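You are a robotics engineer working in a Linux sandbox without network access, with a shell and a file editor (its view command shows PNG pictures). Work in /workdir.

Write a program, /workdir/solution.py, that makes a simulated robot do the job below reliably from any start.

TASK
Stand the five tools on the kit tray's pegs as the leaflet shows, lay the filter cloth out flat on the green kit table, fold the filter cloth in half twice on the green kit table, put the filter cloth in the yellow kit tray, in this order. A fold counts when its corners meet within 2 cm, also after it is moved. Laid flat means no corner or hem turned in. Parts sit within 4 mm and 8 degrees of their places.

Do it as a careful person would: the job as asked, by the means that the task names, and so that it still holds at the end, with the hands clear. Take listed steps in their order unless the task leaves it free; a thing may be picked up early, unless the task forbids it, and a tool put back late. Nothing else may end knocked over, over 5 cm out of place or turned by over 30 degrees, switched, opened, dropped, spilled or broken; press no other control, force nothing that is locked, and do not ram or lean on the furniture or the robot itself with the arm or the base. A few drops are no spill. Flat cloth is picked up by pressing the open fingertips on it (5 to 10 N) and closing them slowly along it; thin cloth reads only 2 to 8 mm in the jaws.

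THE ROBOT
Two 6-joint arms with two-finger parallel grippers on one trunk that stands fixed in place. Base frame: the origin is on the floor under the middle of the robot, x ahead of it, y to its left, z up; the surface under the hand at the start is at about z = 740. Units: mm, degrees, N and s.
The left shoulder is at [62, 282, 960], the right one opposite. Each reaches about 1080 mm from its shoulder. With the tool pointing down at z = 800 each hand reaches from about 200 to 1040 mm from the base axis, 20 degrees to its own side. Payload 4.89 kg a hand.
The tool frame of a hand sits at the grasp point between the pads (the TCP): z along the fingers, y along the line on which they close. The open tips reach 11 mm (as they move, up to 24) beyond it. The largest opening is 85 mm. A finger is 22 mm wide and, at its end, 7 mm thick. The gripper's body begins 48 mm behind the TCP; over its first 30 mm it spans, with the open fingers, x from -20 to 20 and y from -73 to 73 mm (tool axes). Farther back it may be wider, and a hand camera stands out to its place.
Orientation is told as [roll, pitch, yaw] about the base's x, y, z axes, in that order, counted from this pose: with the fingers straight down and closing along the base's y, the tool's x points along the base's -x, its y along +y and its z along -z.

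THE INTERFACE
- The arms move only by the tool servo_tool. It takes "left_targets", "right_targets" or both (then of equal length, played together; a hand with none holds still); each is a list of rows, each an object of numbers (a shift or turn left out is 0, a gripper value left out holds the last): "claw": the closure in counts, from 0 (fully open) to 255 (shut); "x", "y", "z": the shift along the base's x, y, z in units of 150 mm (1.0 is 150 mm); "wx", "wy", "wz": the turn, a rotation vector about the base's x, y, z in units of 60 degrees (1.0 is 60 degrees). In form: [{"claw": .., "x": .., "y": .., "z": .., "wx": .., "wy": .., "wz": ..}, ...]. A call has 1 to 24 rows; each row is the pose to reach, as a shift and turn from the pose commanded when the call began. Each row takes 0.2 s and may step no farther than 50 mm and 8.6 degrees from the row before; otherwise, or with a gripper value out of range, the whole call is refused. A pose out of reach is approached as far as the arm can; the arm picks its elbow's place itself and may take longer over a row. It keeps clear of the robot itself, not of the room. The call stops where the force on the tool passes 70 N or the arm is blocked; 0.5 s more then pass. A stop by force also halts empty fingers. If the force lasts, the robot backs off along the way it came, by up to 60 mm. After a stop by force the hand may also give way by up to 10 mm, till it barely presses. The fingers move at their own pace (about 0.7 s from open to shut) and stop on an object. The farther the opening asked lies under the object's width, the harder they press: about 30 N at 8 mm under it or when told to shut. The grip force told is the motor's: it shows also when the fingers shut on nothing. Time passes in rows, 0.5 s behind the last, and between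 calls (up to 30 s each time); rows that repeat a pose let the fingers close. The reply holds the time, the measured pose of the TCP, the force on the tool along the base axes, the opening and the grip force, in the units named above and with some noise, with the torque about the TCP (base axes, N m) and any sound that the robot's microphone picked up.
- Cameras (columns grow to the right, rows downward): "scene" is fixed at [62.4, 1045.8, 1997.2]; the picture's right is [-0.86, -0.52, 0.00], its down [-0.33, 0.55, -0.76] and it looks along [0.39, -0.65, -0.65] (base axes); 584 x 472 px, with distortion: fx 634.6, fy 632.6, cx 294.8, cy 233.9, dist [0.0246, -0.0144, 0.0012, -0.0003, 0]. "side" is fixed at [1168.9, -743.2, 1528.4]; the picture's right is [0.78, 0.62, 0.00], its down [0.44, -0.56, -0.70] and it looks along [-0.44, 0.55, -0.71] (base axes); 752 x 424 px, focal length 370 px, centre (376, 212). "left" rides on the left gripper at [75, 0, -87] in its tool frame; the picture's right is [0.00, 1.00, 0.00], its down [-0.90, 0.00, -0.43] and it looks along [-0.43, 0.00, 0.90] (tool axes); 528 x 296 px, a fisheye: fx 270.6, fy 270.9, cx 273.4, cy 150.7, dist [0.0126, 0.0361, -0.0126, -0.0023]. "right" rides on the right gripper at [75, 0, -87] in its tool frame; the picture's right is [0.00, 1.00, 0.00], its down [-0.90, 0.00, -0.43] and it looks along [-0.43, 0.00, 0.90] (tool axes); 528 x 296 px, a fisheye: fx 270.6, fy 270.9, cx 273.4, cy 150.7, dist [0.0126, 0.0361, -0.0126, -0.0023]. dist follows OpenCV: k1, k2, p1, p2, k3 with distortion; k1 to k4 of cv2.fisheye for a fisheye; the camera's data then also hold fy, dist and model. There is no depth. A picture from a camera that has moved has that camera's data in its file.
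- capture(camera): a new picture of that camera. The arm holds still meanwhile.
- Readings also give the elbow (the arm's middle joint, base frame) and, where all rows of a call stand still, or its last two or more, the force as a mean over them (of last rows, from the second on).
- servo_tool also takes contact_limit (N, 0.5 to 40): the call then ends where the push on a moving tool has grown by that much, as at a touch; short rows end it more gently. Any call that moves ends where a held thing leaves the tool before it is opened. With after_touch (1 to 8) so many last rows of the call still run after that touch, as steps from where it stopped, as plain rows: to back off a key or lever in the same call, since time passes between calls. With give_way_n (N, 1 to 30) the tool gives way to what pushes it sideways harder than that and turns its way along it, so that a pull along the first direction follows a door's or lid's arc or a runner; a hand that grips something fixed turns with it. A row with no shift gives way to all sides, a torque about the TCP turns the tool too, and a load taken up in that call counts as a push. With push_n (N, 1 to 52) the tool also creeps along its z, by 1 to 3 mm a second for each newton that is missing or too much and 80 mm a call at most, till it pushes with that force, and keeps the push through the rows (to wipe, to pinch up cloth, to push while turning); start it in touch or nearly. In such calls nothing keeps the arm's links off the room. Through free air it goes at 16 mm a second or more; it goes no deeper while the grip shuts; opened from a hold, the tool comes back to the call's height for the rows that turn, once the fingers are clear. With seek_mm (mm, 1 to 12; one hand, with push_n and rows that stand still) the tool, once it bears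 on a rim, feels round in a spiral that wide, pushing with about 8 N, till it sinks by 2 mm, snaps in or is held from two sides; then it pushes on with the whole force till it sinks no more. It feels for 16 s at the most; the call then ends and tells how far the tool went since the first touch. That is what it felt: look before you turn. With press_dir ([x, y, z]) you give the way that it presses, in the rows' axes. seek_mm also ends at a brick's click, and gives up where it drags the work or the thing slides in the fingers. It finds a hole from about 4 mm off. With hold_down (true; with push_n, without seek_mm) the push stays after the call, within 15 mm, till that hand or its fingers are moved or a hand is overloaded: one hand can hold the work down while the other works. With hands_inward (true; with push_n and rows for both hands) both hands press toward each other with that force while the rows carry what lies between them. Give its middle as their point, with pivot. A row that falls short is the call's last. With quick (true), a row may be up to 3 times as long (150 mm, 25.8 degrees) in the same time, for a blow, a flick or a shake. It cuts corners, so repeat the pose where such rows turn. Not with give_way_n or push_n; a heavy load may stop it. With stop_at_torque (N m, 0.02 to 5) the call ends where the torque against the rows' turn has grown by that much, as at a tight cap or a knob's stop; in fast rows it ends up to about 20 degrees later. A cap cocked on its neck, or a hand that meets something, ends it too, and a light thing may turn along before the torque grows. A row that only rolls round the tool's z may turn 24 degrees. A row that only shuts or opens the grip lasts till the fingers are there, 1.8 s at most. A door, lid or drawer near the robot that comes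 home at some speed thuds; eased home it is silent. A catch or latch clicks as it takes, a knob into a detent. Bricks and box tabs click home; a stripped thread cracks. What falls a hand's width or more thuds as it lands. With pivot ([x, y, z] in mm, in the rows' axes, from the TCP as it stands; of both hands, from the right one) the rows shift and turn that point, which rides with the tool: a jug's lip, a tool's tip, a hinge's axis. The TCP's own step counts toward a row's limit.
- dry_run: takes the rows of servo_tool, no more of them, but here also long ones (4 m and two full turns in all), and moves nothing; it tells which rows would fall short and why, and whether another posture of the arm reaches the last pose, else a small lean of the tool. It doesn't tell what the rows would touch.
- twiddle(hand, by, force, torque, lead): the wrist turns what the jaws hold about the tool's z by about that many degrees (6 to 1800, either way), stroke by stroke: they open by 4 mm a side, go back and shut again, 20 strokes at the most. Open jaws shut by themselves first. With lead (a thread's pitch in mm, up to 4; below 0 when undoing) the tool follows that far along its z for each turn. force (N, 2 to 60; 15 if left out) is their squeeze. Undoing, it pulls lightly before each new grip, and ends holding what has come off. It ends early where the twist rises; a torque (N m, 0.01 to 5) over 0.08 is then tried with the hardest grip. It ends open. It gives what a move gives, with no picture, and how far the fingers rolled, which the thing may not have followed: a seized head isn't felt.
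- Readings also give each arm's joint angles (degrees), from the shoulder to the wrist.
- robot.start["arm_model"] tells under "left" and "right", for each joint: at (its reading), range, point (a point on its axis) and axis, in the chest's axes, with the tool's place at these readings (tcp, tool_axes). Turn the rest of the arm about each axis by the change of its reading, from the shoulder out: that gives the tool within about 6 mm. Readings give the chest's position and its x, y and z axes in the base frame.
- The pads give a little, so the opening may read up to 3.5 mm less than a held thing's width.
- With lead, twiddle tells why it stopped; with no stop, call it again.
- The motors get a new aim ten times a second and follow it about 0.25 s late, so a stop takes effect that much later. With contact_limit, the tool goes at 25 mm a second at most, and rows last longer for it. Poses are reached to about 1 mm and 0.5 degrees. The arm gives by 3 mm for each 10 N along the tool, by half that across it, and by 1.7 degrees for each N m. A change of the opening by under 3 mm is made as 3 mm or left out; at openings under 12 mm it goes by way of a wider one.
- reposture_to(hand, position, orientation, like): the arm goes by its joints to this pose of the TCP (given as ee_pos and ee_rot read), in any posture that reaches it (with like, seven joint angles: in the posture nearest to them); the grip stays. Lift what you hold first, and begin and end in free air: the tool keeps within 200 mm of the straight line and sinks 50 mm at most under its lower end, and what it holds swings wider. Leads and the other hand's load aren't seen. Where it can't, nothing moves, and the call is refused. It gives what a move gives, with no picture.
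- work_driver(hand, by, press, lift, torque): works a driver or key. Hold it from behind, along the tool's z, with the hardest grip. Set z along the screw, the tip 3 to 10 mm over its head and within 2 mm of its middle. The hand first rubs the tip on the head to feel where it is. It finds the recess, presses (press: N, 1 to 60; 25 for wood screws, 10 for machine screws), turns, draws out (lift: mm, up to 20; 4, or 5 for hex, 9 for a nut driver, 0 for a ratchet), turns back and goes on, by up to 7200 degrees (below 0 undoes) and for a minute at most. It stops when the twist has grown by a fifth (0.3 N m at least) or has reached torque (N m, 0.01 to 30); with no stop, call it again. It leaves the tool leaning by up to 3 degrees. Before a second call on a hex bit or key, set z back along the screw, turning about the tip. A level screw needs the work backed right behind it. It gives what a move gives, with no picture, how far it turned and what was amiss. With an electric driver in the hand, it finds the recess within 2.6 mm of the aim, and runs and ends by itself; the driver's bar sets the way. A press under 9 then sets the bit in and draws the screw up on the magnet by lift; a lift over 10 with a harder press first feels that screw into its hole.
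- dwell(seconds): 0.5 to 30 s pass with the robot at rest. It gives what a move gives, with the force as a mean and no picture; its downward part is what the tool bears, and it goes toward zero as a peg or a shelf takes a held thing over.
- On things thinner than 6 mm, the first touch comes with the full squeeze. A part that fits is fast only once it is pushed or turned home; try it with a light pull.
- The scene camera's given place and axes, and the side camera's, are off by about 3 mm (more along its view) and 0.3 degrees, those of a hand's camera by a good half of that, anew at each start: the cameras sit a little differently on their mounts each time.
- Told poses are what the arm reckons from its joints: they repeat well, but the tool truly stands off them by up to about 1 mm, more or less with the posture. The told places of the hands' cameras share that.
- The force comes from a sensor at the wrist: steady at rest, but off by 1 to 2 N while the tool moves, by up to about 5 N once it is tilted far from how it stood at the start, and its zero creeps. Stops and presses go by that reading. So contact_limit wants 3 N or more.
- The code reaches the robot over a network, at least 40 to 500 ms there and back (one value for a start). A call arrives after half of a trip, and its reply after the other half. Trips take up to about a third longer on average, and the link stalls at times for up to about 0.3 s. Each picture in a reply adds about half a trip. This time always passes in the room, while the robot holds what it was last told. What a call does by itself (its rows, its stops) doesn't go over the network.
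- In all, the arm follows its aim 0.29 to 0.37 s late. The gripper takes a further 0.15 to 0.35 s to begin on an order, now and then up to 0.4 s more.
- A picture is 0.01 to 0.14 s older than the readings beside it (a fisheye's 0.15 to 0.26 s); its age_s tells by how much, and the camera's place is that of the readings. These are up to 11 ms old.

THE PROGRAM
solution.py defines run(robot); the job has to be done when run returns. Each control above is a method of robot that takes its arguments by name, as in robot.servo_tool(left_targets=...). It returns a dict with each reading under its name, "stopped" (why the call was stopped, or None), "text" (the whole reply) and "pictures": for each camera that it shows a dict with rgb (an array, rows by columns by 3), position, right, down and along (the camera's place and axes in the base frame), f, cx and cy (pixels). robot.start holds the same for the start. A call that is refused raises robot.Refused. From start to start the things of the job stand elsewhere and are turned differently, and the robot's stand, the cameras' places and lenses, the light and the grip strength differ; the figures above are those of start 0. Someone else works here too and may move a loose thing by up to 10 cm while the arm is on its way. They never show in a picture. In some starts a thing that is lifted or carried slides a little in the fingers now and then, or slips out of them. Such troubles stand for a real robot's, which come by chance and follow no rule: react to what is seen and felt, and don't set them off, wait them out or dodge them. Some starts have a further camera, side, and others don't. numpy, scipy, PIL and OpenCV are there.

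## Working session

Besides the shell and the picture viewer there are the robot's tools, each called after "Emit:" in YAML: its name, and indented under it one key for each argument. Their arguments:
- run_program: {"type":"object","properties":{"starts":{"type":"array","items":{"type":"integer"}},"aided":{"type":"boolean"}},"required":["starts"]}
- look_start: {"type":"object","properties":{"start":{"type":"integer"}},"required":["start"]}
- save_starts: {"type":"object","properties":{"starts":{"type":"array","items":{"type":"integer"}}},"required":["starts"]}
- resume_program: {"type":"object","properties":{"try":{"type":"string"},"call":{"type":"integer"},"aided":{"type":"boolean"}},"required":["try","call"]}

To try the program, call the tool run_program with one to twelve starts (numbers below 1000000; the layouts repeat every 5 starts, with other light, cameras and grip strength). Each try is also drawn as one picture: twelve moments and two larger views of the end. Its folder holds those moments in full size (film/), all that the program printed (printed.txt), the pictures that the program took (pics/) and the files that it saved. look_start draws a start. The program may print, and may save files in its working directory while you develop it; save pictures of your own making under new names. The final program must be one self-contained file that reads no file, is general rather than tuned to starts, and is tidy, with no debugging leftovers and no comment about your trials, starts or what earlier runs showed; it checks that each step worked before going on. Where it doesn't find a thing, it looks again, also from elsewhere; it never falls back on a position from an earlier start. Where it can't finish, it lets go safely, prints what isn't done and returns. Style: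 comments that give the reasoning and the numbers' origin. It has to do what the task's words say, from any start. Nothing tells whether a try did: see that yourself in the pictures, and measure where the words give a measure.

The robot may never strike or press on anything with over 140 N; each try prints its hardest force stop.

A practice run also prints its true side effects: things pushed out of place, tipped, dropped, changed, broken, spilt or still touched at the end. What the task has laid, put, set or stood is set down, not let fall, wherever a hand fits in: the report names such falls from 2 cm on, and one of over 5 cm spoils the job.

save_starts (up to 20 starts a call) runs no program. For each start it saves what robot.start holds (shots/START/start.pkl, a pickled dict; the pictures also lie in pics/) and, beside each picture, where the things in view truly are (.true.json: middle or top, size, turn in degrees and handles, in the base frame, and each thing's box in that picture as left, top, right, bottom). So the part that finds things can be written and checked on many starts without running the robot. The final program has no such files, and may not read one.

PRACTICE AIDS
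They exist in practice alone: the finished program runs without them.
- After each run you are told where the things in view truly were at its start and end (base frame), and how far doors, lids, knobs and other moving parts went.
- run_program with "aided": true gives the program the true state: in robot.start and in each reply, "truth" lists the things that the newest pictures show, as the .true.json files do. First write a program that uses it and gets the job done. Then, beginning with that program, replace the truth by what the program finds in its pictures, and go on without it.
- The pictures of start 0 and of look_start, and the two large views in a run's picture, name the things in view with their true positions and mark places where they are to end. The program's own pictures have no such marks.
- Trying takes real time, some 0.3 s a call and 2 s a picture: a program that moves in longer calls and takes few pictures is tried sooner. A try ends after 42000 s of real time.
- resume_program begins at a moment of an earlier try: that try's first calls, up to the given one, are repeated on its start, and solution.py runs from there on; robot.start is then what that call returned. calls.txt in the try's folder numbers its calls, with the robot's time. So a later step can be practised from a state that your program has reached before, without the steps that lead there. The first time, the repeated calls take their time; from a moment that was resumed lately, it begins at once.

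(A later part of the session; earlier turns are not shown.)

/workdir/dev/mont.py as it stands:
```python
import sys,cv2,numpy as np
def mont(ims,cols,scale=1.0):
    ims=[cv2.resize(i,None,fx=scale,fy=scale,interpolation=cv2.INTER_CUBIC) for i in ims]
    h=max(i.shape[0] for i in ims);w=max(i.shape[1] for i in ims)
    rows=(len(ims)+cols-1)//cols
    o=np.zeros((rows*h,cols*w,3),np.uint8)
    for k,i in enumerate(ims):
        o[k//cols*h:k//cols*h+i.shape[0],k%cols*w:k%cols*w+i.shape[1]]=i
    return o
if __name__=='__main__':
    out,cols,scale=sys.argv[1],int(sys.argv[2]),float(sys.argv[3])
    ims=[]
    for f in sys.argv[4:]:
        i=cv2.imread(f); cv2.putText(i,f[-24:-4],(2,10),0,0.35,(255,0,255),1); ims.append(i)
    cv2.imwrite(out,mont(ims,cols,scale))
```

```bash
cd /workdir; cat > dev/base0.py <<'E'
import time, pickle
import numpy as np, cv2
from scipy.spatial.transform import Rotation as Rot
def rpy(r=0,p=0,y=0): return Rot.from_euler('xyz',[r,p,y],degrees=True)
class B:
    def __init__(s,robot): s.r=robot; s.s=robot.start; s.n=0
    def pos(s,h): return np.array(s.s[h+'_ee_pos'],float)
    def rot(s,h): return rpy(*s.s[h+'_ee_rot'])
    def go(s,step=45,**kw):
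        goals={h:kw.pop(h) for h in('left','right') if h in kw}
        while True:
            n=1;D={}
            for h,g in goals.items():
                d=np.array(g[0],float)-s.pos(h); w=(g[1]*s.rot(h).inv()).as_rotvec(degrees=True)
                D[h]=(d,w,g[2] if len(g)>2 else None)
                n=max(n,int(np.ceil(np.linalg.norm(d)/step)),int(np.ceil(np.linalg.norm(w)/8)))
            a={}
            for h,(d,w,c) in D.items():
                rows=[]
                for i in range(1,min(n,24)+1):
                    r=dict(zip(('x','y','z','wx','wy','wz'),[float(v) for v in np.r_[d/150,w/60]*i/n]))
                    if c is not None: r['claw']=c
                    rows.append(r)
                a[h+'_targets']=rows
            s.s=s.r.servo_tool(**a,**kw)
            if n<=24 or s.s['stopped']: break
        if s.s['stopped']: print('STOP',s.s['stopped'])
        return s.s
    def cap(s,c):
        r=s.r.capture(camera=c); return r
E
cat dev/base0.py - > solution.py <<'E'
def run(robot):
    b=B(robot)
    print([m for m in dir(robot) if m[0]!='_'])
    r=b.go(right=([800,-425,1000],rpy(0,-20,0)),left=([760,220,1000],rpy(0,15,0)))
    print(r['text']); print(r.keys(), r['pictures'].keys())
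    r=b.cap('right'); print(r['text']); print(r.keys())
    b.cap('left')
    b.go(right=([950,-520,930],rpy(0,-20,0)),left=([950,220,950],rpy(0,10,0)))
    b.cap('right');b.cap('left')
    b.go(right=([1010,-540,860],rpy(0,-20,0)),left=([730,290,920],rpy(0,10,0)))
    b.cap('right');b.cap('left')
    b.go(right=([1010,-420,860],rpy(0,-20,0)),left=([730,160,900],rpy(0,10,0)))
    b.cap('right');b.cap('left')
    b.go(right=([1010,-300,860],rpy(0,-20,0)),left=([560,220,900],rpy(0,-20,0)))
    b.cap('right');b.cap('left')
    b.go(right=([1050,-330,970],rpy(0,-25,0)),left=([580,220,820],rpy(0,-45,0)))
    b.cap('right');b.cap('left')
    b.go(right=([1050,-500,970],rpy(0,-25,0)),left=([580,220,1000],rpy(0,0,0)))
    b.cap('right')
    b.go(right=([900,-425,860],rpy(0,0,0)))
    b.cap('right')
    print(b.s['text'])
E
```

```text
(no output)
```

Emit:
run_program:
  starts: [0]
  aided: true

```text
start 0: the program ran to its end; ended at 20 s after 22 calls; force stops 0; side effects: none; picture: runs/003_start0/film.png
truly, at the start (base frame, mm): crevice tool middle [763.0, 327.0, 807.0], turned -56.0 degrees; blower cone middle [661.0, 285.0, 792.0], turned -100.0 degrees; dusting brush middle [749.0, 252.0, 778.0], turned -87.0 degrees; stepped adaptor middle [661.0, 145.0, 781.0], turned -68.0 degrees; upholstery tool middle [760.0, 167.0, 777.0], turned -64.0 degrees; filter cloth middle [940.0, 253.0, 772.0], its own corners [[887.0, 219.0, 749.0], [941.0, 145.0, 749.0], [999.0, 251.0, 765.0], [958.0, 372.0, 774.0]], 19% lying open; green kit table top [965.0, -100.0, 740.0], turned -90.0 degrees; yellow kit tray top [762.0, -425.0, 744.0], turned -90.0 degrees; kit tray middle [805.0, -425.0, 755.0], turned -90.0 degrees
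truly, at the end (base frame, mm): crevice tool middle [763.0, 327.0, 807.0], turned -56.0 degrees; blower cone middle [661.0, 285.0, 792.0], turned -100.0 degrees; dusting brush middle [749.0, 252.0, 778.0], turned -87.0 degrees; stepped adaptor middle [661.0, 145.0, 781.0], turned -68.0 degrees; upholstery tool middle [760.0, 167.0, 777.0], turned -64.0 degrees; filter cloth middle [940.0, 253.0, 772.0], its own corners [[887.0, 219.0, 749.0], [941.0, 145.0, 749.0], [999.0, 251.0, 765.0], [958.0, 372.0, 774.0]], 19% lying open; green kit table top [965.0, -100.0, 740.0], turned -90.0 degrees; yellow kit tray top [762.0, -425.0, 744.0], turned -90.0 degrees; kit tray middle [805.0, -425.0, 755.0], turned -90.0 degrees; tool kit leaflet middle [1130.0, -370.0, 873.0], turned -94.0 degrees
['Refused', 'start']
time_s: 3.0
left_ee_pos: [759.1, 220.7, 1001.3]
left_ee_rot: [-0.2, 15.0, -0.1]
left_contact_force: [1.0, 0.7, 0.0]
left_ft_torque: [-0.1, 0.14, 0.03]
left_finger_gap: 85.2
left_grasp_force: 0.1
left_joint angles: [4.8, 42.5, 0.0, 49.3, 76.8, 88.6, 4.6]
left_elbow: [345.8, 389.0, 1273.1]
right_ee_pos: [800.2, -425.0, 999.9]
right_ee_rot: [0.0, -19.8, 0.1]
right_contact_force: [-0.2, 0.2, -0.4]
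right_ft_torque: [0.0, -0.02, -0.03]
right_finger_gap: 85.2
right_grasp_force: 0.1
right_joint angles: [-12.2, 26.1, 0.0, 86.0, 131.5, 85.9, -11.6]
right_elbow: [244.1, -453.0, 1342.1]
left joints allow a turn about the tool's z of: [180.0, -170.0]
right joints allow a turn about the tool's z of: [180.0, -160.0]
chest position: [0.1, -0.1, 960.1]
chest axes: [[1.0, 0.0, 0.0], [0.0, 1.0, 0.0], [0.0, 0.0, 1.0]]
dict_keys(['stopped', 'text', 'time_s', 'left_ee_pos', 'left_ee_rot', 'left_contact_force', 'left_ft_torque', 'left_finger_gap', 'left_grasp_force', 'left_joint angles', 'left_elbow', 'right_ee_pos', 'right_ee_rot', 'right_contact_force', 'right_ft_torque', 'right_finger_gap', 'right_grasp_force', 'right_joint angles', 'right_elbow', "left joints allow a turn about the tool's z of", "right joints allow a turn about the tool's z of", 'chest position', 'chest axes', 'truth', 'pictures']) dict_keys([])
taken
dict_keys(['stopped', 'text', 'taken', 'truth', 'pictures'])
time_s: 20.0
left_ee_pos: [579.6, 220.7, 1000.4]
left_ee_rot: [0.1, 0.1, 0.0]
left_contact_force: [0.4, 0.9, -0.2]
left_ft_torque: [-0.13, 0.05, 0.01]
left_finger_gap: 85.2
left_grasp_force: 0.1
left_joint angles: [7.1, 9.9, 0.0, 100.4, 110.2, 90.1, 7.1]
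left_elbow: [130.8, 404.1, 1378.8]
right_ee_pos: [899.6, -424.9, 859.6]
right_ee_rot: [-0.3, -0.1, -0.2]
right_contact_force: [0.0, -0.2, -0.2]
right_ft_torque: [0.03, 0.01, 0.0]
right_finger_gap: 85.2
right_grasp_force: 0.0
right_joint angles: [-9.4, 55.3, 0.0, 49.5, 105.0, 90.3, -9.3]
right_elbow: [406.0, -470.0, 1202.1]
right joints allow a turn about the tool's z of: [180.0, -160.0]
chest position: [0.1, -0.1, 960.1]
chest axes: [[1.0, 0.0, 0.0], [0.0, 1.0, 0.0], [0.0, 0.0, 1.0]]
```

```bash
cd /workdir; ls runs/003_start0 runs/003_start0/pics; cat runs/003_start0/calls.txt | cut -c1-200; python3 dev/mont.py tmp/a.png 2 1.7 runs/003_start0/pics/*right.png;  python3 dev/mont.py tmp/b.png 2 1.7 runs/003_start0/pics/*left.png
```

```text
runs/003_start0:
calls.txt
film
film.png
pics
printed.txt
solution.py

runs/003_start0/pics:
000_left.json
000_left.png
000_right.json
000_right.png
000_scene.json
000_scene.png
000_side.json
000_side.png
002_right.json
002_right.png
003_left.json
003_left.png
005_right.json
005_right.png
006_left.json
006_left.png
009_right.json
009_right.png
010_left.json
010_left.png
013_right.json
013_right.png
014_left.json
014_left.png
016_right.json
016_right.png
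017_left.json
017_left.png
020_right.json
020_right.png
021_left.json
021_left.png
023_right.json
023_right.png
025_right.json
025_right.png
1 3.0 s servo_tool
2 3.1 s capture
3 3.3 s capture
4 4.8 s servo_tool
5 4.9 s capture
6 5.1 s capture
7 7.7 s servo_tool
8 7.8 s capture
9 8.0 s capture
10 10.3 s servo_tool
11 10.4 s capture
12 10.6 s capture
13 13.0 s servo_tool
14 13.2 s capture
15 13.3 s capture
16 15.9 s servo_tool
17 16.0 s capture
18 16.1 s capture
19 18.1 s servo_tool
20 18.2 s capture
21 20.0 s servo_tool
22 20.3 s capture
```

View /workdir/tmp/a.png

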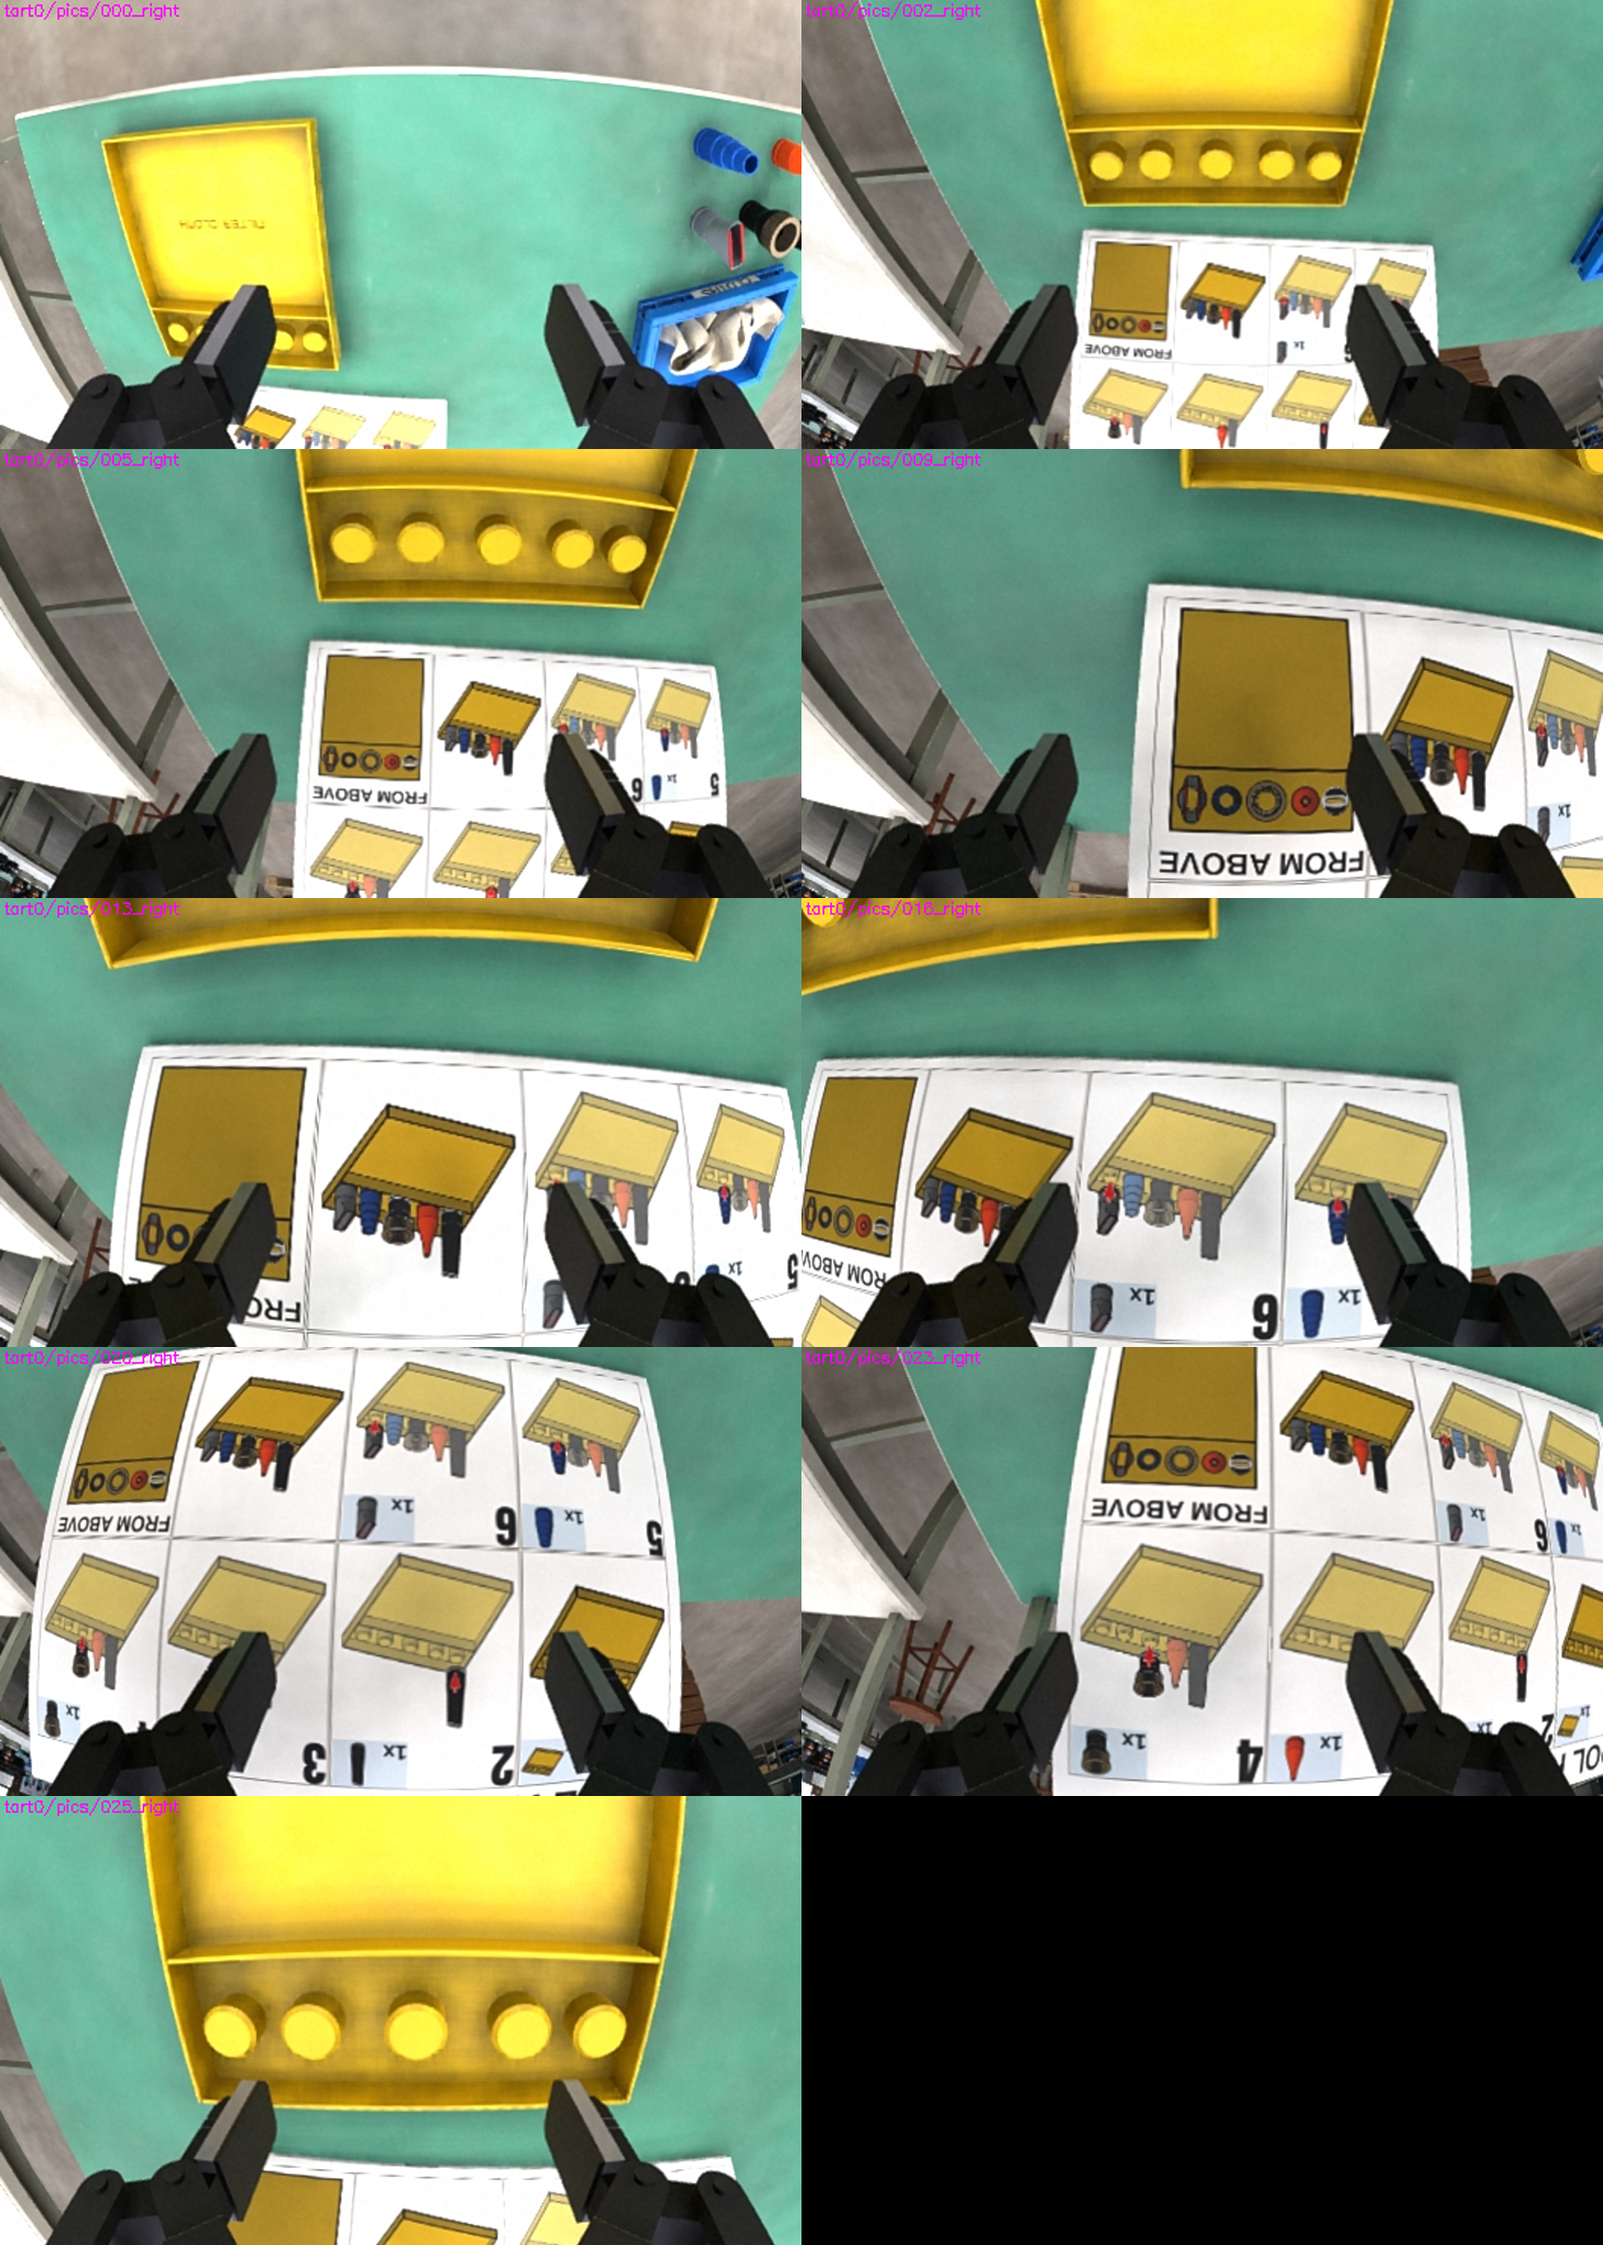

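View /workdir/tmp/b.png

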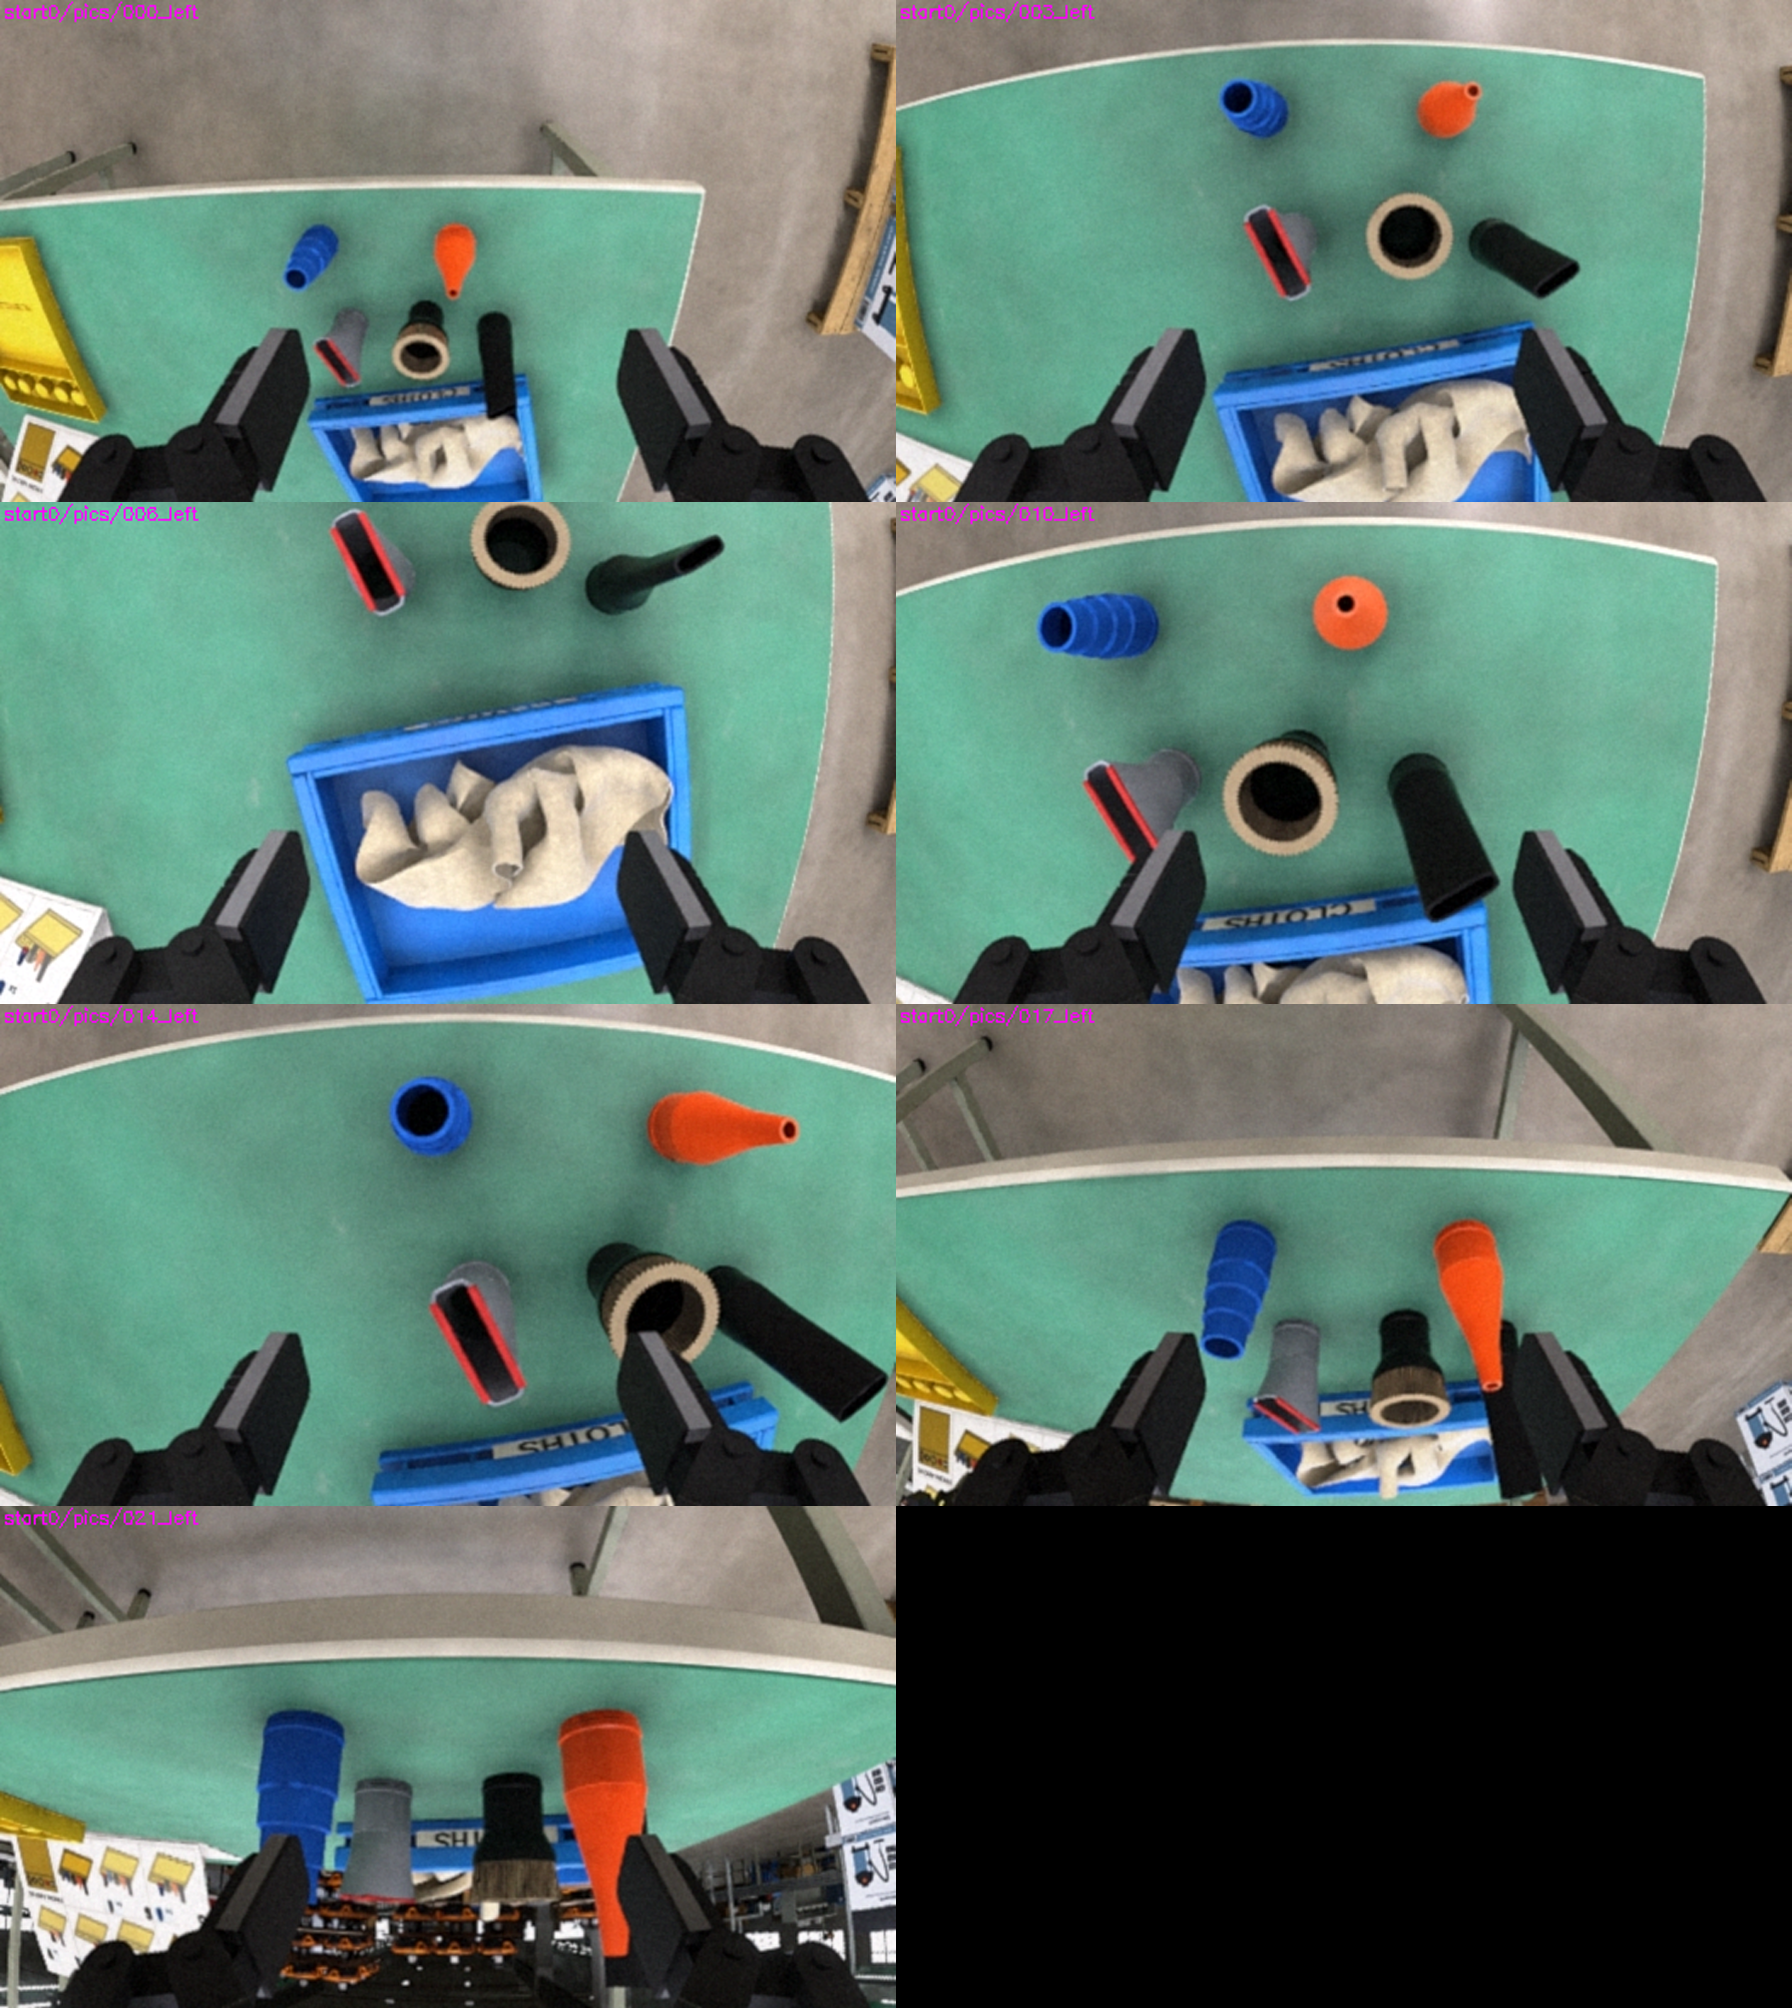

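```bash
cd /workdir; cat dev/base0.py - > solution.py <<'E'
def cloth(b,c='side'):
    r=b.cap(c)
    for t in r['truth'] if isinstance(r['truth'],list) else r['truth']['things']:
        if t['name']=='filter cloth': print(c,t); return t
def st(b,h='left'): print(b.s['time_s'],round(time.time()%10000),b.s[h+'_ee_pos'],b.s[h+'_contact_force'],b.s[h+'_finger_gap'],b.s[h+'_grasp_force'],b.s['stopped'])
def run(robot):
    b=B(robot)
    st(b)
    R=rpy(0,0,0)
    b.go(left=([940,240,900],R,100),right=([600,-350,1000],rpy(0,-30,60))); st(b)
    b.go(left=([940,240,785],R,100),step=20); st(b)
    b.cap('left')
    b.go(left=([940,240,785],R,255)); st(b)
    b.go(left=([940,240,1120],R),step=30); st(b)
    cloth(b);cloth(b,'scene');b.cap('left')
    b.go(left=([800,-80,1120],R),step=30); st(b)
    cloth(b);cloth(b,'scene');b.cap('right')
    b.go(left=([800,-80,950],R),step=30); st(b)
    cloth(b)
    b.go(left=([830,-80,800],R),step=30); st(b)
    b.go(left=([830,-80,800],R,0)); st(b)
    b.go(left=([780,-80,1050],rpy(0,10,0))); st(b)
    cloth(b);cloth(b,'left')
    for c in (30,60,100,140,180,200,220,240,255):
        b.go(right=([600,-350,1000],rpy(0,-30,60),c)); print(c);st(b,'right')
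    b.cap('right')
E
```

```text
(no output)
```

Emit:
run_program:
  starts: [0]
  aided: true

```text
start 0: the program ran to its end; ended at 35 s after 29 calls; force stops 0; side effects: none; picture: runs/004_start0/film.png
truly, at the start (base frame, mm): crevice tool middle [763.0, 327.0, 807.0], turned -56.0 degrees; blower cone middle [661.0, 285.0, 792.0], turned -100.0 degrees; dusting brush middle [749.0, 252.0, 778.0], turned -87.0 degrees; stepped adaptor middle [661.0, 145.0, 781.0], turned -68.0 degrees; upholstery tool middle [760.0, 167.0, 777.0], turned -64.0 degrees; filter cloth middle [940.0, 253.0, 772.0], its own corners [[887.0, 219.0, 749.0], [941.0, 145.0, 749.0], [999.0, 251.0, 765.0], [958.0, 372.0, 774.0]], 19% lying open; green kit table top [965.0, -100.0, 740.0], turned -90.0 degrees; yellow kit tray top [762.0, -425.0, 744.0], turned -90.0 degrees; kit tray middle [805.0, -425.0, 755.0], turned -90.0 degrees
truly, at the end (base frame, mm): crevice tool middle [763.0, 327.0, 807.0], turned -56.0 degrees; blower cone middle [661.0, 285.0, 792.0], turned -100.0 degrees; dusting brush middle [749.0, 252.0, 778.0], turned -87.0 degrees; stepped adaptor middle [661.0, 145.0, 781.0], turned -68.0 degrees; upholstery tool middle [760.0, 167.0, 777.0], turned -64.0 degrees; filter cloth middle [805.0, -59.0, 754.0], its own corners [[886.0, 52.0, 741.0], [754.0, -127.0, 764.0], [843.0, -6.0, 744.0], [744.0, 57.0, 741.0]], 29% lying open; green kit table top [965.0, -100.0, 740.0], turned -90.0 degrees; yellow kit tray top [762.0, -425.0, 744.0], turned -90.0 degrees; kit tray middle [805.0, -425.0, 755.0], turned -90.0 degrees; cloth bin middle [963.0, 254.0, 762.0], turned -80.0 degrees; tool kit leaflet middle [1130.0, -370.0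, 873.0], turned -94.0 degrees
'lies_open': 0.16}
12.7 4858 [887.3, 126.0, 1004.5] [0.8, 0.8, -0.1] 6.0 10.3 None
side {'name': 'filter cloth', 'centre': [895.0, 145.0, 864.0], 'corners': [[978.0, 192.0, 756.0], [885.0, 245.0, 771.0], [853.0, 81.0, 838.0], [912.0, 63.0, 860.0]], 'top_z': 1031.0, 'own_corners': [[924.0, 196.0, 749.0], [912.0, 63.0, 860.0], [931.0, 151.0, 905.0], [890.0, 201.0, 749.0]], 'lies_open': 0.14}
scene {'name': 'filter cloth', 'centre': [895.0, 144.0, 863.0], 'corners': [[979.0, 190.0, 754.0], [884.0, 246.0, 771.0], [853.0, 89.0, 836.0], [904.0, 60.0, 860.0]], 'top_z': 1031.0, 'own_corners': [[924.0, 196.0, 749.0], [904.0, 60.0, 860.0], [929.0, 149.0, 905.0], [890.0, 201.0, 749.0]], 'lies_open': 0.14}
15.6 4887 [799.8, -79.7, 950.0] [-0.3, 0.5, -1.0] 6.0 10.4 None
side {'name': 'filter cloth', 'centre': [799.0, -49.0, 815.0], 'corners': [[916.0, 27.0, 745.0], [749.0, 58.0, 741.0], [695.0, 12.0, 753.0], [811.0, -150.0, 806.0]], 'top_z': 977.0, 'own_corners': [[882.0, 54.0, 741.0], [811.0, -150.0, 806.0], [841.0, -54.0, 851.0], [749.0, 58.0, 741.0]], 'lies_open': 0.23}
17.6 4905 [829.8, -79.6, 800.2] [-0.2, 0.3, -0.3] 6.0 10.2 None
19.2 4916 [830.3, -80.2, 800.0] [0.5, 0.7, -0.1] 85.2 0.0 None
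20.3 4923 [815.6, -79.5, 862.5] [0.7, 0.0, 0.0] 85.2 0.1 None
side {'name': 'filter cloth', 'centre': [805.0, -59.0, 754.0], 'corners': [[917.0, 23.0, 746.0], [693.0, 33.0, 755.0], [730.0, -103.0, 773.0], [865.0, -140.0, 774.0]], 'top_z': 790.0, 'own_corners': [[886.0, 52.0, 741.0], [754.0, -127.0, 764.0], [843.0, -6.0, 744.0], [744.0, 57.0, 741.0]], 'lies_open': 0.29}
left {'name': 'filter cloth', 'centre': [805.0, -59.0, 754.0], 'corners': [[917.0, 23.0, 746.0], [693.0, 33.0, 755.0], [730.0, -103.0, 773.0], [865.0, -140.0, 774.0]], 'top_z': 790.0, 'own_corners': [[886.0, 52.0, 741.0], [754.0, -127.0, 764.0], [843.0, -6.0, 744.0], [744.0, 57.0, 741.0]], 'lies_open': 0.29}
30
22.2 4931 [600.4, -350.2, 999.2] [0.2, 1.0, -0.5] 75.1 0.2 None
60
23.7 4934 [600.3, -350.1, 1000.5] [-0.1, 1.1, -0.1] 65.3 0.1 None
100
25.3 4936 [599.6, -349.1, 999.8] [0.8, 0.9, -0.4] 52.4 0.2 None
140
26.8 4940 [600.2, -350.6, 999.9] [0.4, 0.8, -0.5] 38.4 0.0 None
180
28.3 4943 [599.8, -349.5, 1000.1] [0.4, 0.9, 0.0] 25.2 0.0 None
200
29.8 4946 [600.5, -350.5, 1000.0] [0.5, 0.8, -0.2] 18.4 0.1 None
220
31.3 4949 [599.6, -349.4, 1000.0] [0.0, 1.1, -0.4] 11.2 0.0 None
240
32.8 4953 [600.3, -350.5, 1000.1] [0.3, 0.6, -0.3] 4.4 0.1 None
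255
34.3 4956 [600.0, -349.6, 999.8] [0.5, 0.6, -0.1] 0.0 24.3 None
```

```bash
cd /workdir; d=$(ls -d runs/* | tail -1); cat $d/printed.txt; python3 dev/mont.py tmp/a.png 3 0.7 $(ls $d/pics/*.png | grep -v 000_)
```

```text
0.0 4749 [551.1, 293.3, 1079.3] [0.0, 0.0, 0.0] 85.2 0.1 None
3.6 4758 [939.8, 241.1, 900.8] [0.6, -0.2, -1.1] 52.4 0.1 None
6.5 4779 [939.7, 238.9, 784.6] [0.3, 0.2, 0.1] 52.4 0.1 None
8.4 4809 [940.4, 239.9, 785.9] [0.2, -0.4, 1.4] 6.5 11.5 None
10.3 4833 [939.1, 240.9, 942.6] [0.5, 0.1, -0.5] 6.0 9.7 None
side {'name': 'filter cloth', 'centre': [942.0, 244.0, 830.0], 'corners': [[999.0, 300.0, 755.0], [855.0, 336.0, 760.0], [866.0, 263.0, 811.0], [992.0, 164.0, 809.0]], 'top_z': 969.0, 'own_corners': [[936.0, 215.0, 749.0], [992.0, 164.0, 809.0], [992.0, 252.0, 846.0], [876.0, 345.0, 749.0]], 'lies_open': 0.16}
scene {'name': 'filter cloth', 'centre': [942.0, 245.0, 830.0], 'corners': [[999.0, 300.0, 755.0], [854.0, 336.0, 760.0], [866.0, 263.0, 811.0], [992.0, 170.0, 806.0]], 'top_z': 969.0, 'own_corners': [[936.0, 215.0, 749.0], [992.0, 170.0, 806.0], [992.0, 251.0, 846.0], [876.0, 345.0, 749.0]], 'lies_open': 0.16}
12.7 4858 [887.3, 126.0, 1004.5] [0.8, 0.8, -0.1] 6.0 10.3 None
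side {'name': 'filter cloth', 'centre': [895.0, 145.0, 864.0], 'corners': [[978.0, 192.0, 756.0], [885.0, 245.0, 771.0], [853.0, 81.0, 838.0], [912.0, 63.0, 860.0]], 'top_z': 1031.0, 'own_corners': [[924.0, 196.0, 749.0], [912.0, 63.0, 860.0], [931.0, 151.0, 905.0], [890.0, 201.0, 749.0]], 'lies_open': 0.14}
scene {'name': 'filter cloth', 'centre': [895.0, 144.0, 863.0], 'corners': [[979.0, 190.0, 754.0], [884.0, 246.0, 771.0], [853.0, 89.0, 836.0], [904.0, 60.0, 860.0]], 'top_z': 1031.0, 'own_corners': [[924.0, 196.0, 749.0], [904.0, 60.0, 860.0], [929.0, 149.0, 905.0], [890.0, 201.0, 749.0]], 'lies_open': 0.14}
15.6 4887 [799.8, -79.7, 950.0] [-0.3, 0.5, -1.0] 6.0 10.4 None
side {'name': 'filter cloth', 'centre': [799.0, -49.0, 815.0], 'corners': [[916.0, 27.0, 745.0], [749.0, 58.0, 741.0], [695.0, 12.0, 753.0], [811.0, -150.0, 806.0]], 'top_z': 977.0, 'own_corners': [[882.0, 54.0, 741.0], [811.0, -150.0, 806.0], [841.0, -54.0, 851.0], [749.0, 58.0, 741.0]], 'lies_open': 0.23}
17.6 4905 [829.8, -79.6, 800.2] [-0.2, 0.3, -0.3] 6.0 10.2 None
19.2 4916 [830.3, -80.2, 800.0] [0.5, 0.7, -0.1] 85.2 0.0 None
20.3 4923 [815.6, -79.5, 862.5] [0.7, 0.0, 0.0] 85.2 0.1 None
side {'name': 'filter cloth', 'centre': [805.0, -59.0, 754.0], 'corners': [[917.0, 23.0, 746.0], [693.0, 33.0, 755.0], [730.0, -103.0, 773.0], [865.0, -140.0, 774.0]], 'top_z': 790.0, 'own_corners': [[886.0, 52.0, 741.0], [754.0, -127.0, 764.0], [843.0, -6.0, 744.0], [744.0, 57.0, 741.0]], 'lies_open': 0.29}
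left {'name': 'filter cloth', 'centre': [805.0, -59.0, 754.0], 'corners': [[917.0, 23.0, 746.0], [693.0, 33.0, 755.0], [730.0, -103.0, 773.0], [865.0, -140.0, 774.0]], 'top_z': 790.0, 'own_corners': [[886.0, 52.0, 741.0], [754.0, -127.0, 764.0], [843.0, -6.0, 744.0], [744.0, 57.0, 741.0]], 'lies_open': 0.29}
30
22.2 4931 [600.4, -350.2, 999.2] [0.2, 1.0, -0.5] 75.1 0.2 None
60
23.7 4934 [600.3, -350.1, 1000.5] [-0.1, 1.1, -0.1] 65.3 0.1 None
100
25.3 4936 [599.6, -349.1, 999.8] [0.8, 0.9, -0.4] 52.4 0.2 None
140
26.8 4940 [600.2, -350.6, 999.9] [0.4, 0.8, -0.5] 38.4 0.0 None
180
28.3 4943 [599.8, -349.5, 1000.1] [0.4, 0.9, 0.0] 25.2 0.0 None
200
29.8 4946 [600.5, -350.5, 1000.0] [0.5, 0.8, -0.2] 18.4 0.1 None
220
31.3 4949 [599.6, -349.4, 1000.0] [0.0, 1.1, -0.4] 11.2 0.0 None
240
32.8 4953 [600.3, -350.5, 1000.1] [0.3, 0.6, -0.3] 4.4 0.1 None
255
34.3 4956 [600.0, -349.6, 999.8] [0.5, 0.6, -0.1] 0.0 24.3 None
```

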